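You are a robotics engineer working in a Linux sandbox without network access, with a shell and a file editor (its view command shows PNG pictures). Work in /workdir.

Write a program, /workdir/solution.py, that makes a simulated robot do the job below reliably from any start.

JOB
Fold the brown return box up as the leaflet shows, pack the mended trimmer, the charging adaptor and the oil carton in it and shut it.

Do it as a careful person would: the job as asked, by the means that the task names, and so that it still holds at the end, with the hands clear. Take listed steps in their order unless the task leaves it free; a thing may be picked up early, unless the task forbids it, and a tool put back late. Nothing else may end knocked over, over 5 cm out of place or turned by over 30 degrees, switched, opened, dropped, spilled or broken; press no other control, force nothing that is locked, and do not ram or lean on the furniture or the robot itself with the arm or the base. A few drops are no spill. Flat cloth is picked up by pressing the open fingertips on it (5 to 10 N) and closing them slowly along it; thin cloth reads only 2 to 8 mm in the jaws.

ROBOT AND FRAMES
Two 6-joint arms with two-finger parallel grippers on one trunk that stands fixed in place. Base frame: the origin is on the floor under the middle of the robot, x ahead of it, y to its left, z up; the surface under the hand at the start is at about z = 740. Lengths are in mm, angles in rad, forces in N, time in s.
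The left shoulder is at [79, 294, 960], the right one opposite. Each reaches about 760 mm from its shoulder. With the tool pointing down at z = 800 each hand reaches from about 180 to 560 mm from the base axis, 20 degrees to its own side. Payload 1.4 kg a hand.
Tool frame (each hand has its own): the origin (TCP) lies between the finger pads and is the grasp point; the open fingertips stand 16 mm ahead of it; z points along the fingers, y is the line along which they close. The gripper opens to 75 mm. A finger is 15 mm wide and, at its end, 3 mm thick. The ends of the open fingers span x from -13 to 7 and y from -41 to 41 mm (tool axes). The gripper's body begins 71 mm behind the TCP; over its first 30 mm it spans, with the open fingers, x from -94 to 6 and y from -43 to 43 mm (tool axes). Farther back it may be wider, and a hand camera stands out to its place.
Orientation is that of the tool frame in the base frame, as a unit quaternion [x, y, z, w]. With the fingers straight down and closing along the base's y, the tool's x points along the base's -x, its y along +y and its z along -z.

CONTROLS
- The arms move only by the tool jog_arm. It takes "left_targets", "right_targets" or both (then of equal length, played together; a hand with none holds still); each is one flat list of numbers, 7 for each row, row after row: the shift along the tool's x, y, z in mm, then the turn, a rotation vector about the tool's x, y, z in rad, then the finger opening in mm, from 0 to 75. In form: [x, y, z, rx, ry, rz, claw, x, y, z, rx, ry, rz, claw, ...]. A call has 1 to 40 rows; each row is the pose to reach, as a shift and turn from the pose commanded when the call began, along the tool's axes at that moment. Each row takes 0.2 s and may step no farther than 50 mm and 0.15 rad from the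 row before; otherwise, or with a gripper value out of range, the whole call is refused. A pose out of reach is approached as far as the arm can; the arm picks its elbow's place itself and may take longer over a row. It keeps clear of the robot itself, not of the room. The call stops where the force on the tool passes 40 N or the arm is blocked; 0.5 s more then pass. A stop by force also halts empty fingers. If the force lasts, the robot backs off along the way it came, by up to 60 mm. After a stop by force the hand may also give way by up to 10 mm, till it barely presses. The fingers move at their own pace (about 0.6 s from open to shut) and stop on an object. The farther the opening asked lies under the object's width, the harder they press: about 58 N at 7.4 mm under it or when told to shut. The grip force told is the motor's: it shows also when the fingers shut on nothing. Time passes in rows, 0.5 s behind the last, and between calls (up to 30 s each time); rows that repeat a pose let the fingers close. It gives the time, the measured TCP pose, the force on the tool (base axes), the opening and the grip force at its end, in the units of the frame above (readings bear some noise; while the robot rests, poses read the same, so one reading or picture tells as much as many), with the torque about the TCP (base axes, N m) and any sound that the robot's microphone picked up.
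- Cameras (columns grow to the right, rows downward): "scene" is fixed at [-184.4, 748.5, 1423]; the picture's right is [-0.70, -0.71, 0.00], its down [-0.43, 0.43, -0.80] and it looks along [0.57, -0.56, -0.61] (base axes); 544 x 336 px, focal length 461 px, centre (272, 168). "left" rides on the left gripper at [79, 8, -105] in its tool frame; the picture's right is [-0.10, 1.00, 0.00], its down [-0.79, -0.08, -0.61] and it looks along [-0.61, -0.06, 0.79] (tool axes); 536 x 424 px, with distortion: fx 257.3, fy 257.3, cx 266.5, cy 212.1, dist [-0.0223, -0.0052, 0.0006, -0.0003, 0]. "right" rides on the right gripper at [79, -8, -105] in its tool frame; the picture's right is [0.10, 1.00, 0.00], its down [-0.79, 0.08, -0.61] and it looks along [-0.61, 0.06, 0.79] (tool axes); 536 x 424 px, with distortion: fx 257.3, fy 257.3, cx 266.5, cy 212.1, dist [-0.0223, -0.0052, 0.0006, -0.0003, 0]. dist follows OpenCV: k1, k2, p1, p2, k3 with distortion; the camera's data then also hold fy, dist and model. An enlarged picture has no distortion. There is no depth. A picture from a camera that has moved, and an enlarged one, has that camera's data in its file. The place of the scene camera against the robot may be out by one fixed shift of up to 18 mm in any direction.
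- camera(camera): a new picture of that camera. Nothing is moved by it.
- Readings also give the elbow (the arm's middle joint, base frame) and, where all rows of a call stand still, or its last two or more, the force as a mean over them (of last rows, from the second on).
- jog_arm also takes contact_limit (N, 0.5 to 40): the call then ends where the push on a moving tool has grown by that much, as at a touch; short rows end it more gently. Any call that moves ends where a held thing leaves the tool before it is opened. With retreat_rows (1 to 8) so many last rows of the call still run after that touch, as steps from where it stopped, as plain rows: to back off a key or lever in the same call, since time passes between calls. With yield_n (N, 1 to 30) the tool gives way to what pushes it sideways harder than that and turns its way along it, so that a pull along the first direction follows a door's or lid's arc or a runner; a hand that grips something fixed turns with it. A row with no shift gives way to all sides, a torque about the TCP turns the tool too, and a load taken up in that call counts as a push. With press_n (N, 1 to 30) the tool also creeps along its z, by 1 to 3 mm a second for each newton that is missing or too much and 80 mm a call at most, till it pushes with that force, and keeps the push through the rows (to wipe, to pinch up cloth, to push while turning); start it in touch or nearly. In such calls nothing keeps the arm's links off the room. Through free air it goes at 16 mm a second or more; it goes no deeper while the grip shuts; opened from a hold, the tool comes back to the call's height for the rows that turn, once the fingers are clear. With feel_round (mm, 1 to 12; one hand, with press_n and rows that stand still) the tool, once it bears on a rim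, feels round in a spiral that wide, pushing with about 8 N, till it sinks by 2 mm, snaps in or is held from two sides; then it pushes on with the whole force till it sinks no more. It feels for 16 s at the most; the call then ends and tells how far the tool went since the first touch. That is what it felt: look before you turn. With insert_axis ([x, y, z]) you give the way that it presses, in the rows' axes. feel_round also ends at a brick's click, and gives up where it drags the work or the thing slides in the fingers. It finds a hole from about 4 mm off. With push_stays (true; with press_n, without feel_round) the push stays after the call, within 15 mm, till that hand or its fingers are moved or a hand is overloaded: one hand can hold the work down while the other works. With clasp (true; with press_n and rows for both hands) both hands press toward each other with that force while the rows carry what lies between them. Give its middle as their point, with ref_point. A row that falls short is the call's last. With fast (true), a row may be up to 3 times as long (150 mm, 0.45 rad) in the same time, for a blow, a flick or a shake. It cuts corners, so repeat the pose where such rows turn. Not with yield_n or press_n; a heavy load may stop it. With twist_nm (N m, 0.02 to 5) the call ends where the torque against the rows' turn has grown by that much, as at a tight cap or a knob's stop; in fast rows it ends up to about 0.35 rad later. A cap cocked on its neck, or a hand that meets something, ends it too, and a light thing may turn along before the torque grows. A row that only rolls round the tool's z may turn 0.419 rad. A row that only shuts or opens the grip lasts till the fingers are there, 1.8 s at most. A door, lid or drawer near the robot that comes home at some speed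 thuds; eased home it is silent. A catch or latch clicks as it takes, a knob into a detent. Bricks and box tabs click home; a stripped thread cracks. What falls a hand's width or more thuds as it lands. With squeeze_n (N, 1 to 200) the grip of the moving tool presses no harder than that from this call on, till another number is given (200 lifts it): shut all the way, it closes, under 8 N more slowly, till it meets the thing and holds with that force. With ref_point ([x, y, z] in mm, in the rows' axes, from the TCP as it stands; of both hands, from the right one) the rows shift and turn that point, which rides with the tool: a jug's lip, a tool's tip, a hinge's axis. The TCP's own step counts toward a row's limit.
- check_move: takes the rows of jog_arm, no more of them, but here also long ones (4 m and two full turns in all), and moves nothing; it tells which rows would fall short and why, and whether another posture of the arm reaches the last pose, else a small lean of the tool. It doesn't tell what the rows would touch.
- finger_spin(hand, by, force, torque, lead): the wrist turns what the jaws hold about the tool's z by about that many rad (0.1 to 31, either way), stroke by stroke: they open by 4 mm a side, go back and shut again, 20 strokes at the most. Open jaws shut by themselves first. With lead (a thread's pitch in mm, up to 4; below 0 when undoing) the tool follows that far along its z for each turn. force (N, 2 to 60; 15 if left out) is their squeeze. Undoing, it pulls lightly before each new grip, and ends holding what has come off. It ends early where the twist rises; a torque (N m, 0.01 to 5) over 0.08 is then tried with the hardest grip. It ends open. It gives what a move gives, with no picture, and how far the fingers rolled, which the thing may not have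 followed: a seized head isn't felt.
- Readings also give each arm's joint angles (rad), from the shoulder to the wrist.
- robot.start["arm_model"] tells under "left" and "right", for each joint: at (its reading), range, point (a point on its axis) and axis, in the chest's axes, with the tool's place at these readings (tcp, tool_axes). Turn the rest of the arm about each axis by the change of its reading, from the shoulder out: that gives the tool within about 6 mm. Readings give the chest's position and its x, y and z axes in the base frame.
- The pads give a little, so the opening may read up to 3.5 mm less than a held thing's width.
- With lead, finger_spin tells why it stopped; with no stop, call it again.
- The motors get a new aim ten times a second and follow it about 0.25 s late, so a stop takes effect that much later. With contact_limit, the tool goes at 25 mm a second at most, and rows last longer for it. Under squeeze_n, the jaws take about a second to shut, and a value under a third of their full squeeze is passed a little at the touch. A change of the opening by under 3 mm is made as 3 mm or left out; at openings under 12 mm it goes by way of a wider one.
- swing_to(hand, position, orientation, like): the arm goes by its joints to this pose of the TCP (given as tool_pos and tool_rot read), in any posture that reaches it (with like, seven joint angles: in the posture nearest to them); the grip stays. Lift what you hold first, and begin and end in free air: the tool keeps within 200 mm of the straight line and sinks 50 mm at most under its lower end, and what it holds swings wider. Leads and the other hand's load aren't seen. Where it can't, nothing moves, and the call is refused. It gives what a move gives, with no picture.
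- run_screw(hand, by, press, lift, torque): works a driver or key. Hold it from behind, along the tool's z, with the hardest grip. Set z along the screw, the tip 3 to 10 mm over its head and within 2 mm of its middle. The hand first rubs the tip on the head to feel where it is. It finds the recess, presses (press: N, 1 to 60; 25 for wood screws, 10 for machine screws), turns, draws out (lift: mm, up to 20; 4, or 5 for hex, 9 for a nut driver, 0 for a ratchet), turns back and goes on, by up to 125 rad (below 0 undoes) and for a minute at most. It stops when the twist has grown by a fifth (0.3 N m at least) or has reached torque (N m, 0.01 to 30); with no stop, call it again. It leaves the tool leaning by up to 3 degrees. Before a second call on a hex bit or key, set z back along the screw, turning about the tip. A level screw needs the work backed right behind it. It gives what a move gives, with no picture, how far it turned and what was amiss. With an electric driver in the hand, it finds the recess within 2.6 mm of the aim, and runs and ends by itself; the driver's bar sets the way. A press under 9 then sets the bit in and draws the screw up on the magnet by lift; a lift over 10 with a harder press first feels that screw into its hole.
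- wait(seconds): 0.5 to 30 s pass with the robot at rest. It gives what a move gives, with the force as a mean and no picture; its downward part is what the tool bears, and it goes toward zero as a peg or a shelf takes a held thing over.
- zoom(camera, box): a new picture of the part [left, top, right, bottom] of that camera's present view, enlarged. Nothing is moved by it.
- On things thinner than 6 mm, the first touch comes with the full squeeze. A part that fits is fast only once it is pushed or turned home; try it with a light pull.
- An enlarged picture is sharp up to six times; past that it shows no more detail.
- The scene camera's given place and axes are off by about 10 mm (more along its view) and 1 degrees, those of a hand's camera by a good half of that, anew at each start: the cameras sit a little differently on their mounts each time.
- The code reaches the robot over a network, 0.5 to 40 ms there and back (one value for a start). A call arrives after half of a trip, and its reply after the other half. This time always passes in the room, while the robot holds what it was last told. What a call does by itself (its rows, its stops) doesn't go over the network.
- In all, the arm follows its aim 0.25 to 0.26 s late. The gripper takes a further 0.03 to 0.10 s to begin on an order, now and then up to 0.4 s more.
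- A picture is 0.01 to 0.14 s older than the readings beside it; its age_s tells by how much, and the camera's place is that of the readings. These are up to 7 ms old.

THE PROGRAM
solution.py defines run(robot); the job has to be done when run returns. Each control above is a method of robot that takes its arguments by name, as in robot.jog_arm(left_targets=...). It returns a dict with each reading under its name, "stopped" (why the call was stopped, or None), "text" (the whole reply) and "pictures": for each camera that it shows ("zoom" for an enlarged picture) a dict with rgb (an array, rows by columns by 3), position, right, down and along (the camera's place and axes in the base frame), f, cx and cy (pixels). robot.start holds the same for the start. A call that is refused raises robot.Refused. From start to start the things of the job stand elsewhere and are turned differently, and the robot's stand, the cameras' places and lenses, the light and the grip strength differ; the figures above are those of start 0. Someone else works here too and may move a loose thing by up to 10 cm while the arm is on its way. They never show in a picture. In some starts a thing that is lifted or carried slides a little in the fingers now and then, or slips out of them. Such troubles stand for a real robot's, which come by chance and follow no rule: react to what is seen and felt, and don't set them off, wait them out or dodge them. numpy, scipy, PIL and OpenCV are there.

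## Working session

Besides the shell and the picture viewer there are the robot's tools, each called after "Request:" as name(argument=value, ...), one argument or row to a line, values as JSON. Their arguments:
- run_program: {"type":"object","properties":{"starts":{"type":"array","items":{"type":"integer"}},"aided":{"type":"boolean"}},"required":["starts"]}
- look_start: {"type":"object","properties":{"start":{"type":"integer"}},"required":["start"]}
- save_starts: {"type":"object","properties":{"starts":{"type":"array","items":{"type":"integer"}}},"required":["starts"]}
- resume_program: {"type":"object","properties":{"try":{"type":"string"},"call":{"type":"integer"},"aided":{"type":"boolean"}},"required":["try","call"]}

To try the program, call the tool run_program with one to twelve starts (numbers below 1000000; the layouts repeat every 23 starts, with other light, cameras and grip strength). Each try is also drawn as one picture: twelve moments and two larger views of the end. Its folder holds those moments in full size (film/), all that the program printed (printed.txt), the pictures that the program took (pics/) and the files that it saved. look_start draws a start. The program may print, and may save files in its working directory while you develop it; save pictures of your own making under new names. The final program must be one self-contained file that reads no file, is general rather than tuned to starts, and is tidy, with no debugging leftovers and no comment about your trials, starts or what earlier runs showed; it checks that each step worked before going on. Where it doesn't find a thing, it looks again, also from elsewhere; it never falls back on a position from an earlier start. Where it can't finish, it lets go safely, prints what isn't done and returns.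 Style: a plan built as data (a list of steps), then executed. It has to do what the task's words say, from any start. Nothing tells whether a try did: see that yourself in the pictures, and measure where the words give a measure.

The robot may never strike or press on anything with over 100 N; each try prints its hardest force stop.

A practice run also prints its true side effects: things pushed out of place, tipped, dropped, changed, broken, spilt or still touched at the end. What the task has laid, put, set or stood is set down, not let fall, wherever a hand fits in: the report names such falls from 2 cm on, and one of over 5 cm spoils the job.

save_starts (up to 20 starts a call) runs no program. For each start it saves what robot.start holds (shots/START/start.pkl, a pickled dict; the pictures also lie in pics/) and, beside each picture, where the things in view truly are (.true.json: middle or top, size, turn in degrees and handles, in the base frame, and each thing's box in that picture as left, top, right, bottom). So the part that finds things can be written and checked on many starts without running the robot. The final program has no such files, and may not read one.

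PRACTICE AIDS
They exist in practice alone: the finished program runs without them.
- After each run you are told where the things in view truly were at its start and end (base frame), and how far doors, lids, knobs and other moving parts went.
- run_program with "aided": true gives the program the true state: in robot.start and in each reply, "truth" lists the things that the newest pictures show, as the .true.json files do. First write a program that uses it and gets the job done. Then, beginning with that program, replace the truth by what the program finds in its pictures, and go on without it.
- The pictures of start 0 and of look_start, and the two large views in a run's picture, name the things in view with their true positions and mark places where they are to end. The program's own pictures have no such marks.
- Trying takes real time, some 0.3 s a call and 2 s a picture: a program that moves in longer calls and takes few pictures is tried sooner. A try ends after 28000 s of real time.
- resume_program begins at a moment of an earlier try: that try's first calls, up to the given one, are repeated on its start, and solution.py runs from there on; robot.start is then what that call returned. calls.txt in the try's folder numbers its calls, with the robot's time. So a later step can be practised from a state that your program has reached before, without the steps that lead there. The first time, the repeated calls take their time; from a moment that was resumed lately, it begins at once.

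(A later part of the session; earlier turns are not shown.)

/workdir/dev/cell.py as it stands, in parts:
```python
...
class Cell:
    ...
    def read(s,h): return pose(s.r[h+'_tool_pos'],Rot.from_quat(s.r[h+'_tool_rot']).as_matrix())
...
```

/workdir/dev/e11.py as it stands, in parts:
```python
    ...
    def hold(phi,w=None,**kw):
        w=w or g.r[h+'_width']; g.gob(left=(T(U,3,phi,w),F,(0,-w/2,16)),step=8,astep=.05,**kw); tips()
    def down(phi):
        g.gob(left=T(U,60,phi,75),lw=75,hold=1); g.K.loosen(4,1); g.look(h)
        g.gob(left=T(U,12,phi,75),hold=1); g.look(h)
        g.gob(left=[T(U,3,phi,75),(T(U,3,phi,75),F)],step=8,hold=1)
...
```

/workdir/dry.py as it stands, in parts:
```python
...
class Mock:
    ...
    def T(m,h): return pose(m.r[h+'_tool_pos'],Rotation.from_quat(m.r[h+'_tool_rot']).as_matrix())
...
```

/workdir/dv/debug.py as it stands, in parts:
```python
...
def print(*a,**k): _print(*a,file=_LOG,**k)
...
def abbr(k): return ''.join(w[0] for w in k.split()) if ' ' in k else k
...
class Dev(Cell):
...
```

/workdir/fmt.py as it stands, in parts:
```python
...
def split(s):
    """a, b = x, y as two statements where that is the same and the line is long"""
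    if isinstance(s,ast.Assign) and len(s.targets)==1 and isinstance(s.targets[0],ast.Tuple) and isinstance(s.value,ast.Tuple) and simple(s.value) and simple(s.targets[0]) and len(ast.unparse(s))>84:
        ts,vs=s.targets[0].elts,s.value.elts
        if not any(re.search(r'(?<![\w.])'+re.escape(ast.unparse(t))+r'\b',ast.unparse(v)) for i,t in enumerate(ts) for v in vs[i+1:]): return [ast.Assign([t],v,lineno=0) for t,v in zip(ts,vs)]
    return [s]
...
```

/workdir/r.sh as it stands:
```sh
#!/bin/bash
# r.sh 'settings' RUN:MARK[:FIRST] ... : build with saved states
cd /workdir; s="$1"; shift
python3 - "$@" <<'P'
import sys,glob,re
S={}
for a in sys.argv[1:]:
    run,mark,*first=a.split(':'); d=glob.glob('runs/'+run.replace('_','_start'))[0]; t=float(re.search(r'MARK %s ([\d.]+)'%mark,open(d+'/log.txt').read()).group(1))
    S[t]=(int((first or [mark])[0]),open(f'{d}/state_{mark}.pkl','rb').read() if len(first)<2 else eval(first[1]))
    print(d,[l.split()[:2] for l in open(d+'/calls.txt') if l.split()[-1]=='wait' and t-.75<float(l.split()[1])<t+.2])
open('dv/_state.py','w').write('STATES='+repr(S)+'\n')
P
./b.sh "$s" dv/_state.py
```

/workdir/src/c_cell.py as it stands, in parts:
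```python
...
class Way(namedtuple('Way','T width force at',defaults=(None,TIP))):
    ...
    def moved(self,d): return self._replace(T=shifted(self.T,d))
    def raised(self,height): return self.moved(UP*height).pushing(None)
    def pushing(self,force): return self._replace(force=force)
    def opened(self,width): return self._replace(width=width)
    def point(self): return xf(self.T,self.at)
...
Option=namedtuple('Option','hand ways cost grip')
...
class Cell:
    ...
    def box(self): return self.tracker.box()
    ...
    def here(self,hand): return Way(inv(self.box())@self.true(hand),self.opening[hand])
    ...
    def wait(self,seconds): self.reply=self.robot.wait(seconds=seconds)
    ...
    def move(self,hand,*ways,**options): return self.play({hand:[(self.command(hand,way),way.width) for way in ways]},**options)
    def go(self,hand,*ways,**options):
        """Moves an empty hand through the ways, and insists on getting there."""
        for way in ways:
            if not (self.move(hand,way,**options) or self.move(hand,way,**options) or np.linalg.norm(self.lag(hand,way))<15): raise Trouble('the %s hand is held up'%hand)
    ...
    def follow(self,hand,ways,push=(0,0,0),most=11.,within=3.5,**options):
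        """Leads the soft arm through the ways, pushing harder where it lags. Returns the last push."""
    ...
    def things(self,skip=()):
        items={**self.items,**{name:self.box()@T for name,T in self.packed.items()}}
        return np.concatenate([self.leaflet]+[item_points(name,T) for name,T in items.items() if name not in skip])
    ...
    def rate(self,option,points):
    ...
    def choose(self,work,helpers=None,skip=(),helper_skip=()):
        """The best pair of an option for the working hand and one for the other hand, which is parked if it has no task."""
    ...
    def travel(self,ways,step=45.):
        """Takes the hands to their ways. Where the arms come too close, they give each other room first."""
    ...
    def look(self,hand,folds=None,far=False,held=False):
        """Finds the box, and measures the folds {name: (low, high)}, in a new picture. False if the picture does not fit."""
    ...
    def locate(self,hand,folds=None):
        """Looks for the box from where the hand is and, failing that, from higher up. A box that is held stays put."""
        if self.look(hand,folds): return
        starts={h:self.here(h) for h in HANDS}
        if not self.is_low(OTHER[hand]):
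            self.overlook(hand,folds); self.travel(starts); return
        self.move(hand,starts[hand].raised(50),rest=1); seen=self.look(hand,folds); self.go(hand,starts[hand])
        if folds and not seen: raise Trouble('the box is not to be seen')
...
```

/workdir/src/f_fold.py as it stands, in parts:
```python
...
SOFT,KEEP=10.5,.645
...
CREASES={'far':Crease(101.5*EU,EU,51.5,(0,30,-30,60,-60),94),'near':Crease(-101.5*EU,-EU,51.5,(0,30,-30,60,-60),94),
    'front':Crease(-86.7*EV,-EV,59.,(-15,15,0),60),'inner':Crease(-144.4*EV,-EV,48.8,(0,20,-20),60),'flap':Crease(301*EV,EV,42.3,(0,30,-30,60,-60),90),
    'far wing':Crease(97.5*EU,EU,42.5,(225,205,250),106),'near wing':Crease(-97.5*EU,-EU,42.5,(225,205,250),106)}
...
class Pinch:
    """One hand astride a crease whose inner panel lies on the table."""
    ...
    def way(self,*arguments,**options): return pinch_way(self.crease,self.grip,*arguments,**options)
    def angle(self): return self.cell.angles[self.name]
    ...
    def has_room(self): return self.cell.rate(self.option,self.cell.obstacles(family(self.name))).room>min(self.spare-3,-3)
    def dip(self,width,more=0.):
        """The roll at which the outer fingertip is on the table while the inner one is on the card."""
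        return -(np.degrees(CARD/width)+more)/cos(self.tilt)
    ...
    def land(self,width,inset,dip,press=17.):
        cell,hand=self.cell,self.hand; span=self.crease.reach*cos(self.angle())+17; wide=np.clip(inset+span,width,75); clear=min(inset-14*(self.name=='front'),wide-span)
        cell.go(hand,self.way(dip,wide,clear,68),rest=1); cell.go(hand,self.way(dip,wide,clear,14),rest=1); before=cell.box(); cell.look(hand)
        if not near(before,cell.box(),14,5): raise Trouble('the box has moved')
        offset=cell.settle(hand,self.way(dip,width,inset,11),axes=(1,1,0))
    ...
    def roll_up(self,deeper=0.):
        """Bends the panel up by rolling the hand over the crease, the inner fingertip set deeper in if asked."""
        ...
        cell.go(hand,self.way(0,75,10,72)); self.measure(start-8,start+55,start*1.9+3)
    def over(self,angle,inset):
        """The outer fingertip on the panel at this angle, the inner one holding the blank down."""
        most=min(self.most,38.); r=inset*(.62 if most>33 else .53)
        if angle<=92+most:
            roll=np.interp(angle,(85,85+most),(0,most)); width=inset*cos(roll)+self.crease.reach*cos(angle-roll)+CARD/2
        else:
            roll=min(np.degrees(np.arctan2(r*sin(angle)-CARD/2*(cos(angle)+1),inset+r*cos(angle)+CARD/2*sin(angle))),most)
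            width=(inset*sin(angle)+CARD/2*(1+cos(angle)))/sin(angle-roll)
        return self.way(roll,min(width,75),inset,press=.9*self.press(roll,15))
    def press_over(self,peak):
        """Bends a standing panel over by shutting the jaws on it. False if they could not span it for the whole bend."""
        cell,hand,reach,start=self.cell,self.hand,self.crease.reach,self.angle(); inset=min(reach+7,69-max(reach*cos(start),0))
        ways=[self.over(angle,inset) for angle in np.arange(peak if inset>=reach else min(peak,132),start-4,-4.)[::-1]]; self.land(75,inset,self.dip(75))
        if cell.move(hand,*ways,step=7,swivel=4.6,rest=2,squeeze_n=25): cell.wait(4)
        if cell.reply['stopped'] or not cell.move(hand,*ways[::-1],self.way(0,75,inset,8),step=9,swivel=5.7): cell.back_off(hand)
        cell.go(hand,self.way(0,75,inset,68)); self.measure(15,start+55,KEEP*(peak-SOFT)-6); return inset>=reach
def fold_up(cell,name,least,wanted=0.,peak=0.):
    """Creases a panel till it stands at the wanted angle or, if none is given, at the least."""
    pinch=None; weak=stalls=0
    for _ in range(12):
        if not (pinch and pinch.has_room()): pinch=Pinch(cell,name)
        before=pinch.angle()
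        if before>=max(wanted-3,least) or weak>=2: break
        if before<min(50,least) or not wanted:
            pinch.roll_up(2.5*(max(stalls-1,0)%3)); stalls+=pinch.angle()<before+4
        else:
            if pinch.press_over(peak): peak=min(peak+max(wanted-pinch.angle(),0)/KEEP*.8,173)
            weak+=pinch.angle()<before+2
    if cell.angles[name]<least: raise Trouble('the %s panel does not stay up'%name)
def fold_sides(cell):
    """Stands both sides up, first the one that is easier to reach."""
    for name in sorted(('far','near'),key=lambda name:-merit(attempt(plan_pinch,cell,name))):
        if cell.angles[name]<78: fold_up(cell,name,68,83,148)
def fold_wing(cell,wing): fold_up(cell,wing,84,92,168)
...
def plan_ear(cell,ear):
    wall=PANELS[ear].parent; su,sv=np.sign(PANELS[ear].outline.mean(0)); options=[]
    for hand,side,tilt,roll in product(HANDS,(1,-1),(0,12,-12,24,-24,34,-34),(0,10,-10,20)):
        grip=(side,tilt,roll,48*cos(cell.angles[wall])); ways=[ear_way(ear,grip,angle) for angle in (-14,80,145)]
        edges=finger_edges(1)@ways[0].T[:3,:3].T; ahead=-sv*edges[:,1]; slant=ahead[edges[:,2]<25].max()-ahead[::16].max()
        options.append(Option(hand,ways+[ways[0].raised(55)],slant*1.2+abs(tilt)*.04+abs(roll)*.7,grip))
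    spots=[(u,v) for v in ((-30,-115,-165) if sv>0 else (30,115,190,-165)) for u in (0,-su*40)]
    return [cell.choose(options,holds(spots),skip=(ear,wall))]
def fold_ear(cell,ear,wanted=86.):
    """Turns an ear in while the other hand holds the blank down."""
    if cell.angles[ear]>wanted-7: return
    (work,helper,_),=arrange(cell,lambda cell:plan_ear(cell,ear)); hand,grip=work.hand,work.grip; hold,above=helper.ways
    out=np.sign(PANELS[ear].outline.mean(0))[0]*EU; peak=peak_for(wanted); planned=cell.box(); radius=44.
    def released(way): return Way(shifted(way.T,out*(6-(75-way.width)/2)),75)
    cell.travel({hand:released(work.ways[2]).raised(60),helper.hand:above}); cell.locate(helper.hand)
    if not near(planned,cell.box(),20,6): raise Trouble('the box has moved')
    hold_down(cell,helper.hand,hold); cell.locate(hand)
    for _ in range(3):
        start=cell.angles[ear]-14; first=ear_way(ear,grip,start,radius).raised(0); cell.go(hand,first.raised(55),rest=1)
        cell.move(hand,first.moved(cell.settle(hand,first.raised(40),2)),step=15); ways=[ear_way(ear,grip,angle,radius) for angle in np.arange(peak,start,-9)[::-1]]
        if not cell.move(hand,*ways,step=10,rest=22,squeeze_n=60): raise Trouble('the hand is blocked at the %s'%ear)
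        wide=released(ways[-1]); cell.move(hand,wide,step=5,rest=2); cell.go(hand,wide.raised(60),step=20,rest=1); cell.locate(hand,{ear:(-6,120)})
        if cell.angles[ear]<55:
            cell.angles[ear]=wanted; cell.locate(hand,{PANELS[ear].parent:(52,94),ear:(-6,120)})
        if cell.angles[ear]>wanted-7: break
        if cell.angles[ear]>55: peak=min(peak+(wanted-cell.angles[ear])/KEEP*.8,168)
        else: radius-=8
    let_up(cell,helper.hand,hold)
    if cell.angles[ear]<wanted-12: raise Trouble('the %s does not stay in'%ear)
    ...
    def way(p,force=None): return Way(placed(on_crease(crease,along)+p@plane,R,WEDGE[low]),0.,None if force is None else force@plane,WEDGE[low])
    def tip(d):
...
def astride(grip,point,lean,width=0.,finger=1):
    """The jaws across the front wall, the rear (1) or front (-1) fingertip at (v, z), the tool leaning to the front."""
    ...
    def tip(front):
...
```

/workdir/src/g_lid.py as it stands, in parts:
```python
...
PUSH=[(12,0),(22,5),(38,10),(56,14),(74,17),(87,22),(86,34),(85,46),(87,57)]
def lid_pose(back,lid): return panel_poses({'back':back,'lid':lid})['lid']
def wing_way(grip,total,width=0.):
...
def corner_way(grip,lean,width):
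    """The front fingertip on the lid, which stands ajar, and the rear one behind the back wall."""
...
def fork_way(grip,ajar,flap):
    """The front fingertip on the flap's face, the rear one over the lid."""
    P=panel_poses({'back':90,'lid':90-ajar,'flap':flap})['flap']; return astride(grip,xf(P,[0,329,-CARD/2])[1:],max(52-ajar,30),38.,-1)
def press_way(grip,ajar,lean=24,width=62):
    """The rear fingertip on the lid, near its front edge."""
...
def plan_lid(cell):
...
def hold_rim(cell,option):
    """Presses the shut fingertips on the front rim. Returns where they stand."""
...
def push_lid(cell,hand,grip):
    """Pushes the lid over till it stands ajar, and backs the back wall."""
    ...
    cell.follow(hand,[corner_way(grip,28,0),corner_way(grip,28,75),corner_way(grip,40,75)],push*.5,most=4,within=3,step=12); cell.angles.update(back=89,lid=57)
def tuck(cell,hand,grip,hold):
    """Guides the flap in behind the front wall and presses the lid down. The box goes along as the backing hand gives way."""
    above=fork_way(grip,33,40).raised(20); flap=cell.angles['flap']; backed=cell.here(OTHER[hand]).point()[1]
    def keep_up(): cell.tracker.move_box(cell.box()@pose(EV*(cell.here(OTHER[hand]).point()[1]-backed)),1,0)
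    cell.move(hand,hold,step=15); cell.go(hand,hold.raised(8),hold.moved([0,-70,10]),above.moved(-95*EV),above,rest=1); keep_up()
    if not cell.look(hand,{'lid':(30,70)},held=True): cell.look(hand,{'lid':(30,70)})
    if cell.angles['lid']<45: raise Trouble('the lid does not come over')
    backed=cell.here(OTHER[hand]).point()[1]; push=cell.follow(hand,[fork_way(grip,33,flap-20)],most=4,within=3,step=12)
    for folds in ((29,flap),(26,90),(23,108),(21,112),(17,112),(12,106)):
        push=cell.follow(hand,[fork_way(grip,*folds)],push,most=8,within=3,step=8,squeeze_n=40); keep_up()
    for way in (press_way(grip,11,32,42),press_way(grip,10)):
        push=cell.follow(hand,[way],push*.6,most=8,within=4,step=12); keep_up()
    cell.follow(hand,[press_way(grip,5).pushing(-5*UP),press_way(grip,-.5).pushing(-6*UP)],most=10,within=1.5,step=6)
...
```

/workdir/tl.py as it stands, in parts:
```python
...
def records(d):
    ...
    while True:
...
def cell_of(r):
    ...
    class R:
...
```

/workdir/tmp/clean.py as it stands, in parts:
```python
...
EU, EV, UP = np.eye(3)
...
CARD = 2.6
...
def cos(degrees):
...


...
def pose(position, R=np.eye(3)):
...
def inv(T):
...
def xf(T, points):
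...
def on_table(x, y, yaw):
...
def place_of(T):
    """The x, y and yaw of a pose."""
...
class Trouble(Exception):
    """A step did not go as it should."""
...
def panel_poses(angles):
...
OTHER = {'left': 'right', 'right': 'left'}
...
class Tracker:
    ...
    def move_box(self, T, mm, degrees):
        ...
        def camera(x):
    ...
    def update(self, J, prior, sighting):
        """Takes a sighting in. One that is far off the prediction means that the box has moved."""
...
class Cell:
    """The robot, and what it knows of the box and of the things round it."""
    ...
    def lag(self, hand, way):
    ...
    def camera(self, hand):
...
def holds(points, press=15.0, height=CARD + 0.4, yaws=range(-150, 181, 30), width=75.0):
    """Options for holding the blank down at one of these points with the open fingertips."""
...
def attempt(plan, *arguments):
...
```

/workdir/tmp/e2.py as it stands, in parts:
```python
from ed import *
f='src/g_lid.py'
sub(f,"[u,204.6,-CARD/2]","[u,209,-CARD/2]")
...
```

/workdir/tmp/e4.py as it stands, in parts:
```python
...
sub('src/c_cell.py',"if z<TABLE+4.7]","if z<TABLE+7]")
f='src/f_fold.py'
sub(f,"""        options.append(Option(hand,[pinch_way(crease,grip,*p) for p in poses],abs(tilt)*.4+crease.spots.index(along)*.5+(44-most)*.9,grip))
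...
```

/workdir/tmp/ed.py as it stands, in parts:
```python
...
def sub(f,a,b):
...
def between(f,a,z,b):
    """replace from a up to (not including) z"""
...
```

View /workdir/tmp/i.png

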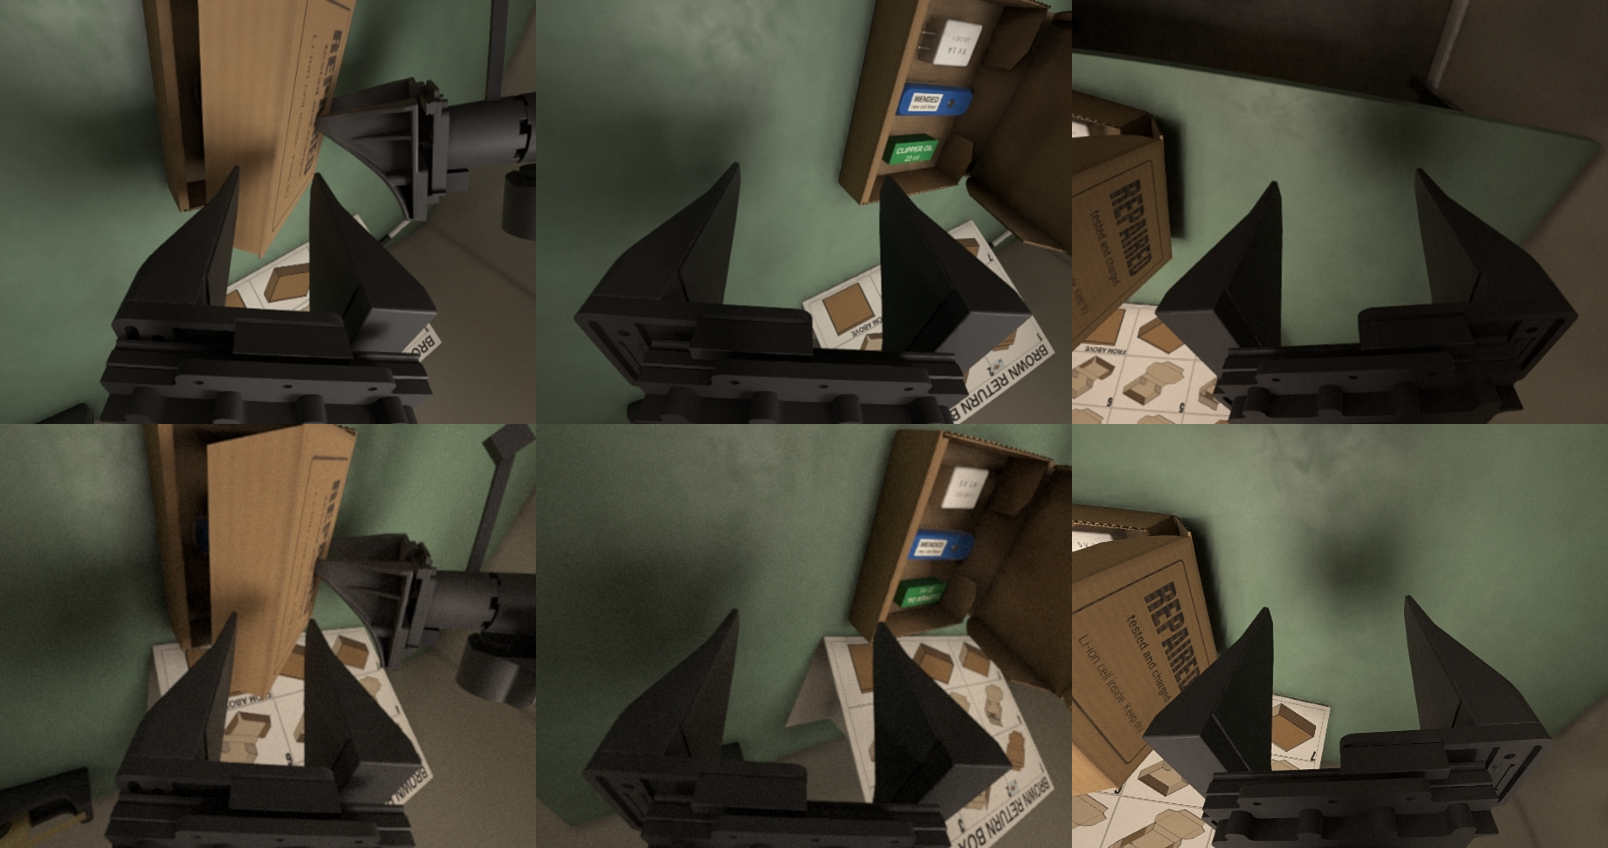

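```bash
cd /workdir; for f in runs/07[2-8]_start*/log.txt; do awk -v f=$f '/^MARK 2 /{on=1} /^MARK 3 /{on=0} on&&/plan|fbe/{sub(/^ +/,""); s=s" ; "substr($0,1,62)} END{if(s)print substr(f,6,12) s}' $f | sed 's/fold_ear//g; s/\. / /g; s/  */ /g' | cut -c1-260; done
```

```text
072_start1/l ; plan [446 129 1.] l[-1,12,10,9|(-40,-115),-30,0]25 ; #27 l fbe -1 39/0.59 42/0.61 42/0.60 50/0.60 ; #28 l fbe 86 
072_start10/ ; plan [415 131 -2.] l[-1,0,0,9|(-40,-115),-60,0]19 ; #35 l BOXERR [13 7 2.] fbe 7(-1)BAD 53/0.71 64/0 ; #36 l fbe 86 96/0.60 146/0.86 169/0.85
072_start17/ ; plan [371 136 24.] l[1,-34,0,10|(0,-115),-90,0]25 ; #30 l fbe -7(0)BAD ; #31 l fbe 88(86) 
072_start7/l ; plan [352 180 8.] l[-1,12,0,10|(0,-115),-60,0]25 ; #46 l fbe 8(-1)BAD 36/0.72 42/0.80 38/0.69 ; #47 l fbe 21 94/0.50 109/0.62 122/0.70 ; #48 l fbe 22 ; #49 l fbe 23 ; plan [346 175 9.] l[-1,12,0,10|(0,-115),-60,0]25 ; #52 l fbe 25(23) 35/0.73 37
073_start10/ ; plan [406 138 -1.] l[-1,12,0,8|(0,-115),-60,0]25 ; #41 l fbe 86(84) 
073_start12/ ; plan [421 201 3.] l[-1,0,0,11|(-40,-115),-60,0]17 ; #41 l fbe 85 
073_start2/l ; plan [341 249 30.] l[-1,12,0,9|(-40,-115),30,20]23 ; #33 l fbe 84 
073_start7/l ; plan [406 160 4.] l[-1,12,0,10|(-40,-115),-30,0]25 ; #37 l fbe 84 
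074_start28/ ; plan [414 136 1.] l[-1,0,0,9|(0,-165),-60,0]25 ; #34 l fbe 87(85) 
074_start33/ ; plan [416 131 -1.] l[-1,0,0,10|(-40,-115),-60,0]19 ; #45 l fbe 85 
074_start35/ ; plan [419 190 2.] l[-1,0,0,12|(-40,-115),-60,0]18 ; #45 l fbe 85 
074_start43/ ; plan [410 166 -0.] l[-1,0,0,9|(0,-165),-60,0]25 ; #48 l fbe 84(86) 
077_start25/ ; plan [316 236 29.] l[-1,12,0,7|(0,-165),30,20]25 ; #31 l fbe 91(89) 
077_start30/ ; plan [430 187 -2.] l[-1,0,10,8|(0,-165),-60,0]25 ; #37 l fbe 8(5) 8/0.04 64/0.66 63/0.65 72/0.73 ; #38 l far 82 fbe 7(5) ; #39 l fbe 7(5) 15/0.08 66/0.76 80/0.77 ; #40 l far 82 fbe 7(5) ; #41 l fbe 6 13/0.05 68/0.80 75/0.75 ; #42 l far 84 fbe 5 
077_start37/ ; plan [413 136 1.] l[-1,12,0,8|(0,-115),-60,0]24 ; #46 l fbe 86(84) 
077_start39/ ; plan [431 134 2.] l[-1,12,10,6|(0,-115),-60,0]25 ; #41 l fbe 88(85) 
078_start51/ ; plan [416 131 1.] l[-1,12,0,7|(0,-115),-60,0]24 ; #36 l fbe 88(84) 
078_start54/ ; plan [395 129 -1.] l[-1,12,0,8|(0,-115),-60,0]25 ; #61 l fbe 23 ; #62 l far 80 fbe 21 ; #63 l fbe 34(32) ; #64 l far 80 fbe 34(32) ; #65 l fbe 57(55) ; plan [389 131 0.] l[-1,12,0,8|(0,-115),-60,0]25 ; #69 l fbe 44(43) ; #70 l far 80 fbe 45(43) 
078_start60/ ; plan [410 137 -0.] l[-1,12,0,6|(0,-115),-60,0]25 ; #41 l fbe 88(85) 113/0.62 111/0.61 111/0.61 131/0.63
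078_start62/ ; plan [437 132 2.] l[-1,12,10,7|(-40,-115),-30,0]25 ; #63 l fbe 6 10/0.12 43/0.61 43/0.61 67/0.75 ; #64 l far 79 fbe 7 45/0.75 46/0.76 19/0.24 111/0.91 ; #65 l fbe 8 5/0.07 92/0.93 110/0.92 ; #66 l far 79 fbe 9 45/0.73 45/0.73 20/0.16 104/0.90 ; 
```

```bash
cd /workdir; python3 -c "
from PIL import Image
import glob,os
def by(d): return sorted(glob.glob(d+'/pics/*.png'),key=lambda f:int(os.path.basename(f).split('_')[0]))
a=by('runs/078_start62'); b=by('runs/078_start54')
print(len(a),[os.path.basename(f) for f in a[60:68]])
fs=a[61:64]+b[59:62]
o=Image.new('RGB',(536*3,424*2))
for i,f in enumerate(fs): o.paste(Image.open(f),(536*(i%3),424*(i//3)))
o.save('tmp/i.png'); print(fs)
"; cat tmp/w21.py; cat tmp/w18.py
```

```text
161 ['358_left.png', '361_left.png', '372_left.png', '375_right.png', '379_left.png', '388_left.png', '389_left.png', '401_left.png']
['runs/078_start62/pics/361_left.png', 'runs/078_start62/pics/372_left.png', 'runs/078_start62/pics/375_right.png', 'runs/078_start54/pics/344_left.png', 'runs/078_start54/pics/356_left.png', 'runs/078_start54/pics/359_right.png']
import sys; sys.path.insert(0,'.')
from tl import *
for run,lo in (('078_60',137),('078_51',113),('078_54',170)):
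  for r in records('runs/'+run.replace('_','_start')):
    if 'hand' in r and r['pic']>=lo:
        b=r['box']; c=cell_of(r)
        print(run,r['pic'],r['who'],np.r_[b['centre'],b['yaw']],place_of(c.box()),{k:round(v) for k,v in r['seen'].items() if k in('back','lid','flap','near wing','far wing','near','far','front','top','inner','near back ear','far back ear')})
import sys; sys.path.insert(0,'.')
from tl import *
def state(run,m):
    c=Cell.__new__(Cell); d=pickle.load(open(f"runs/{run.replace('_','_start')}/state_{m}.pkl",'rb')); c.tracker=Tracker(); c.tracker.__dict__.update(d.pop('tracker')); c.__dict__.update(d); c.views={}; return c
def brief(r): return [(x.work.hand,x.work.grip,x.helper.grip,round(x.spare)) for x in r]
if __name__=='__main__':
  for run in ('074_28','074_33','074_35','074_43'):
    c=state(run,8); t=time.time(); r=plan_wall(c); print(run,place_of(c.box()),brief(r),merit(r),'%.1f'%(time.time()-t))
  for p in ((400,150,7),(420,150,7),(400,120,7),(400,150,15),(400,150,0),(420,120,15),(380,120,7)):
    r=attempt(plan_wall,c.supposing(p)); print(p,r and brief(r),merit(r))
```

View /workdir/tmp/i.png

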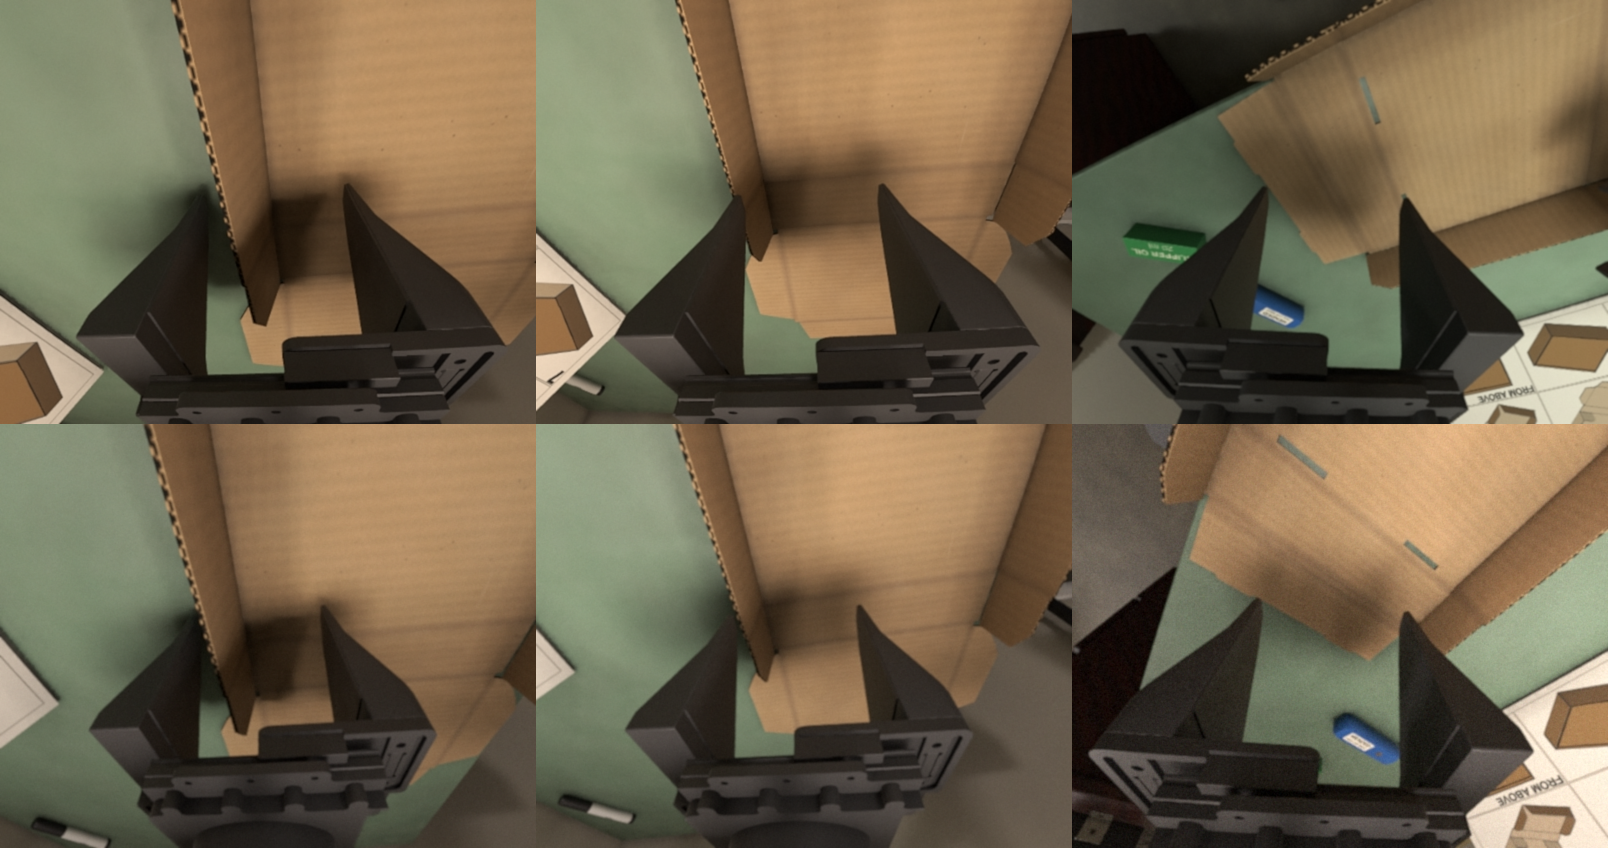

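```bash
cd /workdir; cat > tmp/w30.py <<'E'
import sys; sys.path.insert(0,'.')
from tl import *
for run,lo,hi in (('078_54',59,66),('078_62',61,69),('077_30',35,48),('078_60',39,42),('078_51',34,37)):
  print(run)
  for r in records('runs/'+run.replace('_','_start')):
    if 'hand' in r and lo<=r['pic']<=hi and r['box']:
        b=r['box']; c=cell_of(r); l=c.here('left'); 
        print(' ',r['pic'],r['who'][:8],r['hand'][0],np.r_[b['centre'][:2],b['yaw']].round(),place_of(c.box()).round(),{k:round(v) for k,v in r['seen'].items() if k in('far','far back ear')},l.T[:3,3].round())
E
python3 tmp/w30.py
```

```text
078_54
  59 fold_ear r [399. 126.  -1.] [395. 129.  -1.] {'far back ear': -1, 'far': 80} [62. 61. 82.]
  60 fold_ear l [399. 126.  -1.] [395. 133.  -1.] {'far back ear': -1, 'far': 80} [62. 58. 82.]
  61 fold_ear l [398. 126.  -1.] [395. 132.  -1.] {'far back ear': 22, 'far': 81} [63. 59. 80.]
  62 fold_ear l [398. 126.  -1.] [392. 131.  -1.] {'far back ear': 22, 'far': 80} [66. 60. 80.]
  63 fold_ear l [396. 126.  -1.] [392. 130.  -1.] {'far back ear': 32, 'far': 81} [62. 66. 81.]
  64 fold_ear l [396. 126.  -1.] [391. 130.  -0.] {'far back ear': 32, 'far': 81} [64. 65. 81.]
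  65 fold_ear l [396. 125.   0.] [392. 129.  -0.] {'far back ear': 55, 'far': 81} [62. 74. 81.]
  66 attempt l [396. 125.   0.] [391. 130.  -0.] {'far back ear': 55} [-101.  269.  196.]
078_62
  61 fold_ear r [434. 138.   2.] [437. 132.   2.] {'far': 79, 'far back ear': -1} [73. 55. 88.]
  62 fold_ear l [434. 138.   2.] [435. 134.   2.] {'far': 79, 'far back ear': -1} [75. 54. 88.]
  63 fold_ear l [425. 140.   7.] [436. 135.   2.] {'far': 79, 'far back ear': 6} [75. 60. 85.]
  64 fold_ear l [425. 140.   7.] [427. 135.   6.] {'far': 79, 'far back ear': 6} [88. 54. 85.]
  65 fold_ear l [415. 143.  12.] [425. 135.   6.] {'far back ear': 8, 'far': 79} [73. 67. 84.]
  66 fold_ear l [415. 143.  12.] [414. 137.  11.] {'far back ear': 8, 'far': 79} [89. 57. 84.]
  67 fold_ear l [401. 144.  18.] [414. 137.  11.] {'far back ear': 8, 'far': 79} [74. 74. 86.]
  68 fold_ear l [401. 144.  18.] [400. 138.  17.] {'far back ear': 8, 'far': 79} [95. 59. 85.]
  69 attempt l [401. 144.  18.] [400. 138.  17.] {'far back ear': 8, 'far': 79} [-27. 280. 181.]
077_30
  35 fold_ear r [434. 183.  -3.] [430. 187.  -2.] {'far': 82, 'far back ear': -1} [74. 56. 87.]
  36 fold_ear l [434. 183.  -3.] [431. 192.  -2.] {'far': 82, 'far back ear': -1} [73. 53. 87.]
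  37 fold_ear l [413. 176.   5.] [431. 191.  -2.] {'far': 82, 'far back ear': 5} [74. 59. 84.]
  38 fold_ear l [413. 176.   5.] [410. 183.   5.] {'far': 82, 'far back ear': 5} [103.  56.  84.]
  39 fold_ear l [394. 169.  12.] [410. 183.   5.] {'far back ear': 5, 'far': 82} [75. 65. 85.]
  40 fold_ear l [394. 169.  12.] [392. 174.  12.] {'far back ear': 5, 'far': 82} [101.  59.  85.]
  41 fold_ear l [377. 160.  19.] [392. 174.  12.] {'far back ear': 5, 'far': 82} [75. 72. 86.]
  42 fold_ear l [377. 160.  19.] [376. 165.  20.] {'far back ear': 5, 'far': 82} [102.  65.  86.]
  43 attempt l [376. 160.  19.] [376. 165.  20.] {'far back ear': 5, 'far': 82} [ -2. 250. 186.]
  44 fold_ear r [376. 160.  19.] [373. 168.  20.] {'far back ear': 5, 'far': 82} [75. 64. 89.]
  45 fold_ear l [376. 160.  19.] [374. 166.  20.] {'far back ear': 5, 'far': 82} [74. 65. 89.]
  46 fold_ear l [376. 160.  19.] [376. 165.  20.] {'far back ear': 85, 'far': 83} [72. 63. 86.]
  47 slide r [376. 160.  19.] [376. 165.  20.] {'far back ear': 85} [  3. 230. 100.]
078_60
  39 fold_ear r [414. 141.  -1.] [410. 137.  -0.] {'far back ear': -1, 'far': 78} [73. 59. 97.]
  40 fold_ear l [414. 141.  -1.] [413. 136.  -1.] {'far back ear': -1, 'far': 78} [70. 60. 97.]
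  41 fold_ear l [414. 141.  -1.] [415. 135.  -0.] {'far back ear': 85, 'far': 80} [72. 58. 92.]
  42 fold_ear r [414. 141.  -1.] [414. 136.  -1.] {'far back ear': 85, 'far': 80} [-73.  57.  96.]
078_51
  34 fold_ear r [419. 126.   0.] [416. 131.   1.] {'far back ear': -1, 'far': 78} [72. 59. 95.]
  35 fold_ear l [419. 126.   0.] [416. 130.   0.] {'far back ear': -1, 'far': 78} [72. 61. 95.]
  36 fold_ear l [419. 126.   0.] [418. 129.   0.] {'far back ear': 84, 'far': 80} [71. 58. 91.]
  37 fold_ear r [419. 126.   0.] [416. 127.   0.] {'far back ear': 84, 'far': 80} [-74.  58.  93.]
```

```bash
cd /workdir; cat > tmp/e1.py <<'E'
from ed import *
f='src/f_fold.py'
sub(f,"    def over(self,angle,inset):\n","    def over(self,angle,inset,most):\n")
sub(f,"        most=min(self.most,38.); r=inset*(.62 if most>33 else .53)\n","        r=inset*(.62 if most>33 else .53)\n")
sub(f,"""        ways=[self.over(angle,inset) for angle in np.arange(peak if inset>=reach else min(peak,132),start-4,-4.)[::-1]]; self.land(75,inset,self.dip(75))
""","""        angles=np.arange(peak if inset>=reach else min(peak,132),start-4,-4.)[::-1]; self.land(75,inset,self.dip(75))
        def stroke(most): return Option(hand,[self.over(angle,inset,most) for angle in angles],-most/3,None)
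        ways=max(map(stroke,range(min(self.most,38),25,-3)),key=lambda option:min(cell.rate(option,cell.things()).room,0)-option.cost).ways
""")
between(f,"def fold_up(","def fold_sides(",'''def fold_up(cell,name,least,wanted=0.,peak=0.):
    """Creases a panel till it stands at the wanted angle or, if none is given, at the least. Each press asks a little less."""
    pinch=None; weak=stalls=0; enough=max(wanted-3,least)
    for _ in range(12):
        if not (pinch and pinch.has_room()): pinch=Pinch(cell,name)
        before=pinch.angle()
        if before>=enough: break
        if before<min(50,least) or not wanted:
            pinch.roll_up(2.5*(max(stalls-1,0)%3)); stalls+=pinch.angle()<before+4
        else:
            if pinch.press_over(peak): peak=min(peak+max(wanted-pinch.angle(),0)/KEEP*.8,173)
            weak+=pinch.angle()<before+2; enough-=(enough-least)/4
        if pinch.angle()>=enough or weak>=2: break
    if cell.angles[name]<least: raise Trouble('the %s panel does not stay up'%name)
''')
sub(f,"if cell.angles[name]<78: fold_up(cell,name,68,83,148)","if cell.angles[name]<75: fold_up(cell,name,68,83,148)")
sub(f,"return [cell.choose(options,holds(spots),skip=(ear,wall))]","return [cell.choose(options,holds(spots,21),skip=(ear,wall))]")
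f='src/g_lid.py'
sub(f,"def lid_pose(","TUCK=[(26,90),(23,110),(21,118),(17,118),(12,110),(8,104)]\ndef lid_pose(")
sub(f,"""['flap']; return astride(grip,xf(P,[0,329,-CARD/2])[1:],max(52-ajar,30),38.,-1)""",
"""['flap']; tip=xf(P,[0,np.interp(ajar,(8,12),(318,329)),-CARD/2])
    return astride(grip,tip[1:],np.interp(ajar,(8,12,22),(24,40,30)),38.,-1)""")
s=open(f).read(); s=s[:s.index("def tuck(")]+'''def tuck(cell,hand,grip,deeper):
    """Guides the flap in behind the front wall and presses the lid down. The box goes along as the backing hand gives way."""
    flap=cell.angles['flap']; backed=cell.here(OTHER[hand]).point()[1]; push=cell.follow(hand,[fork_way(grip,33,flap-20)],most=4,within=3,step=12)
    for folds in [(29,flap),*TUCK]:
        push=cell.follow(hand,[fork_way(grip,*folds).moved(deeper*EV)],push,most=8,within=3,step=8,squeeze_n=40); keep_up(cell,OTHER[hand],backed)
    push=cell.follow(hand,[press_way(grip,7)],push*(.4,.4,1),most=8,within=4,step=12); keep_up(cell,OTHER[hand],backed)
    cell.follow(hand,[press_way(grip,4).pushing(-5*UP),press_way(grip,-.5).pushing(-6*UP)],most=10,within=1.5,step=6)
def keep_up(cell,hand,backed):
    """Takes the box to have moved with the hand that backs it at this v."""
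    cell.tracker.move_box(cell.box()@pose(EV*(cell.here(hand).point()[1]-backed)),1,0)
def is_ajar(cell,hand,grip,backed):
    """Brings the hand in front of the lid, which the other hand keeps from springing open, and measures how it stands."""
    above=fork_way(grip,33,40).raised(20); cell.go(hand,above.moved(-95*EV),above,rest=1); keep_up(cell,OTHER[hand],backed)
    if not cell.look(hand,{'lid':(30,96)},held=True): cell.look(hand,{'lid':(30,96)})
    if cell.angles['lid']<45: raise Trouble('the lid does not come over')
    return cell.angles['lid']<82
def draw_back(cell,hand,grip):
    now=cell.here(hand); cell.move(hand,now,now.moved([0,-10,20]),step=6); cell.move(hand,press_way(grip,0).moved([0,-110,70]).opened(75),rest=1)
def shut_lid(cell):
    """Shuts the lid with its wings and its flap inside the box."""
    rim,shut=plan_lid(cell); hand,other,corner,fork=shut.work.hand,shut.helper.hand,shut.work.grip,shut.helper.grip
    cell.travel({hand:rim.helper.ways[0],other:rim.work.ways[1].opened(75)}); cell.locate(other); hold=hold_rim(cell,rim.work)
    push_lid(cell,hand,corner); away=corner_way(corner,40,75); backed=cell.here(hand).point()[1]
    try:
        cell.move(other,hold,step=15); cell.go(other,hold.raised(8),hold.moved([0,-70,10]))
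        for deeper in (0,4,8,2):
            if not is_ajar(cell,other,fork,backed): break
            backed=cell.here(hand).point()[1]; attempt(tuck,cell,other,fork,deeper); draw_back(cell,other,fork); cell.angles['flap']=55
    finally:
        cell.move(hand,away.moved(20*EV),away.moved([0,60,60])); cell.move(other,press_way(fork,0).moved([0,-130,90]).opened(75),rest=1); cell.wait(3)
        cell.angles.update(back=88,lid=90); cell.locate(other,{'lid':(10,100),'back':(30,94)})
    if cell.angles['back']+cell.angles['lid']<174:
        cell.angles.update(back=53,lid=52,flap=55); raise Trouble('the lid does not stay shut')
'''
open(f,'w').write(s)
E
PYTHONPATH=tmp python3 tmp/e1.py; cat tmp/ed.py; sed -n '/def fold_up/,/def fold_wing/p' src/f_fold.py | tail -8
cat > tmp/w31.py <<'E'
import sys; sys.path.insert(0,'.')
from tl import *
for r in records('runs/078_start54'):
    if 'hand' in r and r['pic'] in (17,19,25,31,55,57):
        c=cell_of(r); p=Pinch.__new__(Pinch); p.cell=c; p.name='near' if r['pic']<40 else 'far'; p.crease=CREASES[p.name]; p.hand='left'
        p.grip={31:(30,1,0,35),55:(60,-1,0,44),57:(60,-1,0,44)}.get(r['pic'],(0,1,-12,35)); p.tilt,p.most=p.grip[2:]; start=p.angle(); inset=min(58.5,69-51.5*cos(start))
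        t=time.time(); print(r['pic'],r['who'],round(start),round(inset),[(m,round(c.rate(Option('left',[p.over(a,inset,m) for a in np.arange(150,start-4,-4.)],0,None),c.things()).room,1)) for m in range(min(p.most,38),25,-3)],round(time.time()-t,2))
E
python3 tmp/w31.py
```

```text
import sys
def sub(f,a,b):
    s=open('/workdir/'+f).read(); assert s.count(a)==1,(f,s.count(a),a[:60]); open('/workdir/'+f,'w').write(s.replace(a,b))
def between(f,a,z,b):
    """replace from a up to (not including) z"""
    s=open('/workdir/'+f).read(); assert s.count(a)==1,(f,s.count(a),a[:60]); i=s.index(a); j=s.index(z,i+1) if z else len(s); open('/workdir/'+f,'w').write(s[:i]+b+s[j:])
            weak+=pinch.angle()<before+2; enough-=(enough-least)/4
        if pinch.angle()>=enough or weak>=2: break
    if cell.angles[name]<least: raise Trouble('the %s panel does not stay up'%name)
def fold_sides(cell):
    """Stands both sides up, first the one that is easier to reach."""
    for name in sorted(('far','near'),key=lambda name:-merit(attempt(plan_pinch,cell,name))):
        if cell.angles[name]<75: fold_up(cell,name,68,83,148)
def fold_wing(cell,wing): fold_up(cell,wing,84,92,168)
17 land 67 49 [(35, np.float64(-20.2)), (32, np.float64(-7.1)), (29, np.float64(6.8)), (26, np.float64(21.5))] 0.12
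19 land 75 55 [(35, np.float64(-32.8)), (32, np.float64(-22.0)), (29, np.float64(-2.3)), (26, np.float64(13.2))] 0.09
25 land 75 56 [(35, np.float64(-27.0)), (32, np.float64(-3.9)), (29, np.float64(10.0)), (26, np.float64(24.9))] 0.11
31 land 78 58 [(35, np.float64(-23.0)), (32, np.float64(-8.5)), (29, np.float64(5.4)), (26, np.float64(20.1))] 0.11
55 land 72 53 [(38, 25), (35, 25), (32, 25), (29, 25), (26, 25)] 0.18
57 land 80 58 [(38, 25), (35, 25), (32, 25), (29, 25), (26, 25)] 0.16
```

```bash
cd /workdir; cat > tmp/e2.py <<'E'
from ed import *
sub('src/g_lid.py','''    rim,shut=plan_lid(cell); hand,other,corner''','''    if is_shut(cell): return
    rim,shut=plan_lid(cell); hand,other,corner''')
sub('src/g_lid.py',"    if cell.angles['back']+cell.angles['lid']<174:\n","    if not is_shut(cell):\n")
sub('src/g_lid.py',"def shut_lid(cell):","def is_shut(cell): return cell.angles['back']+cell.angles['lid']>=174\ndef shut_lid(cell):")
E
PYTHONPATH=tmp python3 tmp/e2.py
cat > dv/lidtrace.py <<'E'
def perform(c,step,tries=1,_p=perform): return _p(c,step,tries)
_follow=Cell.follow
def _tf(s,h,ways,*a,**k):
    r=_follow(s,h,ways,*a,**k); who=sys._getframe(1).f_code.co_name
    if who in('tuck','old_tuck','push_lid'):
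        w=ways[-1]; s.robot.camera(camera='scene'); b=s.T['']; d=place_of(inv(s.box())@on_table(*b['centre'][:2],b['yaw'])); d[2]=(d[2]+90)%180-90
        if PICS and who!='push_lid': s.robot.camera(camera=h)
        A={**s.angles,**s.known}; P=panel_poses(A)['flap']
        print('  >',h[0],w.point()[1:],'lag',s.lag(h,w)[1:],'P',r[1:],'box',d,'z%.0f'%(b['centre'][2]-741),'L',s.here('left').point()[1:],*['%s%.0f'%(abbr(n),A[n]) for n in('back','lid','flap','far wing','near wing','front')],'tip',xf(P,[0,343,0])[1:])
    return r
Dev.follow=_tf; PICS=True
def old_tuck(cell,hand,grip,deeper):
    flap=cell.angles['flap']; backed=cell.here(OTHER[hand]).point()[1]; push=cell.follow(hand,[fork_way(grip,33,flap-20)],most=4,within=3,step=12)
    for folds in ((29,flap),(26,90),(23,108),(21,112),(17,112),(12,106)):
        push=cell.follow(hand,[fork_way(grip,*folds)],push,most=8,within=3,step=8,squeeze_n=40); keep_up(cell,OTHER[hand],backed)
    for way in (press_way(grip,11,32,42),press_way(grip,10)):
        push=cell.follow(hand,[way],push*.6,most=8,within=4,step=12); keep_up(cell,OTHER[hand],backed)
    cell.follow(hand,[press_way(grip,5).pushing(-5*UP),press_way(grip,-.5).pushing(-6*UP)],most=10,within=1.5,step=6)
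_tuck=tuck; OLD=[1]
def tuck(*a):
    if OLD: OLD.pop(); print('OLD'); return old_tuck(*a)
    print('NEW'); return _tuck(*a)
E
./r.sh "$(cat dv/lidtrace.py)" 078_60:17; python3 fmt.py tmp/clean.py | tail -3; cat dry.py | head -40
```

```text
runs/078_start60 [['882', '1520.2']]
3038 lines; too long: []
unused: ['run']
"""dry.py STARTS: plans the whole job on a mock robot"""
import os,sys,pickle,time,io,contextlib,traceback
os.environ['OMP_NUM_THREADS']=os.environ['OPENBLAS_NUM_THREADS']='1'
SECTION=lambda s:None
for f in sorted(os.listdir('src')):
    if f.endswith('.py'): exec(compile(open('src/'+f).read(),'src/'+f,'exec'))
from vt import truth,trueB
np.set_printoptions(precision=0,suppress=True,linewidth=200)
TN={'trimmer':'mended trimmer','adaptor':'charging adaptor','oil carton':'oil carton'}
ENV=pickle.load(open('tmp/env.pkl','rb')); V='-v' in sys.argv
def callers():
    f=sys._getframe(1); out=[]
    while f: out.append(f); f=f.f_back
    return out
def within(name): return next((f for f in callers() if f.f_code.co_name==name),None)
class Mock:
    Refused=KeyboardInterrupt
    def __init__(m,s): m.start=pickle.load(open(f'shots/{s}/start.pkl','rb')); m.r=dict(m.start,stopped=None,text=''); m.n=m.rows=0
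    def T(m,h): return pose(m.r[h+'_tool_pos'],Rotation.from_quat(m.r[h+'_tool_rot']).as_matrix())
    def jog_arm(m,**k):
        m.n+=1; T0={h:m.T(h) for h in HANDS}; T=dict(T0); w={h:m.r[h+'_width'] for h in HANDS}; rows={h:np.reshape(k[h+'_targets'],(-1,7)) for h in HANDS if h+'_targets' in k}; worst=[99]*4
        for h,r in rows.items():
            d=np.diff(np.r_[np.zeros((1,7)),r],axis=0); assert len(r)<=40 and np.linalg.norm(d[:,:3],axis=1).max()<50
        for i in range(len(list(rows.values())[0])):
            m.rows+=1
            for h in rows: r=rows[h][i]; T[h]=T0[h]@untwist(np.r_[r[:3],np.degrees(r[3:6])]); w[h]=r[6]
            arms={h:posture(h,T[h]) for h in HANDS}; caps={h:capsules(arms[h],T[h],w[h]) for h in HANDS}
            worst=np.minimum(worst,[arm_gap(*caps.values()),min(trunk_gap(caps[h]) for h in rows),min(min(joint_room(arms[h].joints),arms[h].reach) for h in rows),min(point_gap(np.r_[caps[h],hand_bulk(T[h],w[h])],m.leaflet) for h in rows)])
        if (worst<[3,2,0,3]).any(): print('  !%s'%'<'.join(f.f_code.co_name for f in callers()[2:6] if f.f_code.co_name not in('move','play')),worst,end='')
        m.r=dict(m.r,text='click, click' if within('press_tabs') and within('press_tabs').f_locals.get('force')==29 else '')
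        for h in HANDS:
            if h in rows:
                if w[h]<1 and (f:=within('carry')): w[h]=ITEMS[f.f_locals['name']].size[1]
                elif w[h]<1 and (within('lift_lid')): w[h]=2.6
                elif w[h]==3: w[h]=9
                elif within('roll_up') and (k.get('squeeze_n') in(10,11,12) or k.get('swivel')): w[h]=58
            m.r[h+'_tool_pos']=T[h][:3,3]; m.r[h+'_tool_rot']=Rotation.from_matrix(T[h][:3,:3]).as_quat(); m.r[h+'_width']=w[h]
        return m.r
    def wait(m,**k): return m.r
class Dry(Cell):
```

```bash
cd /workdir; (timeout 500 python3 dry.py 2 8 > tmp/dry.out 2>&1 &) ; echo started
```

```text
started
```

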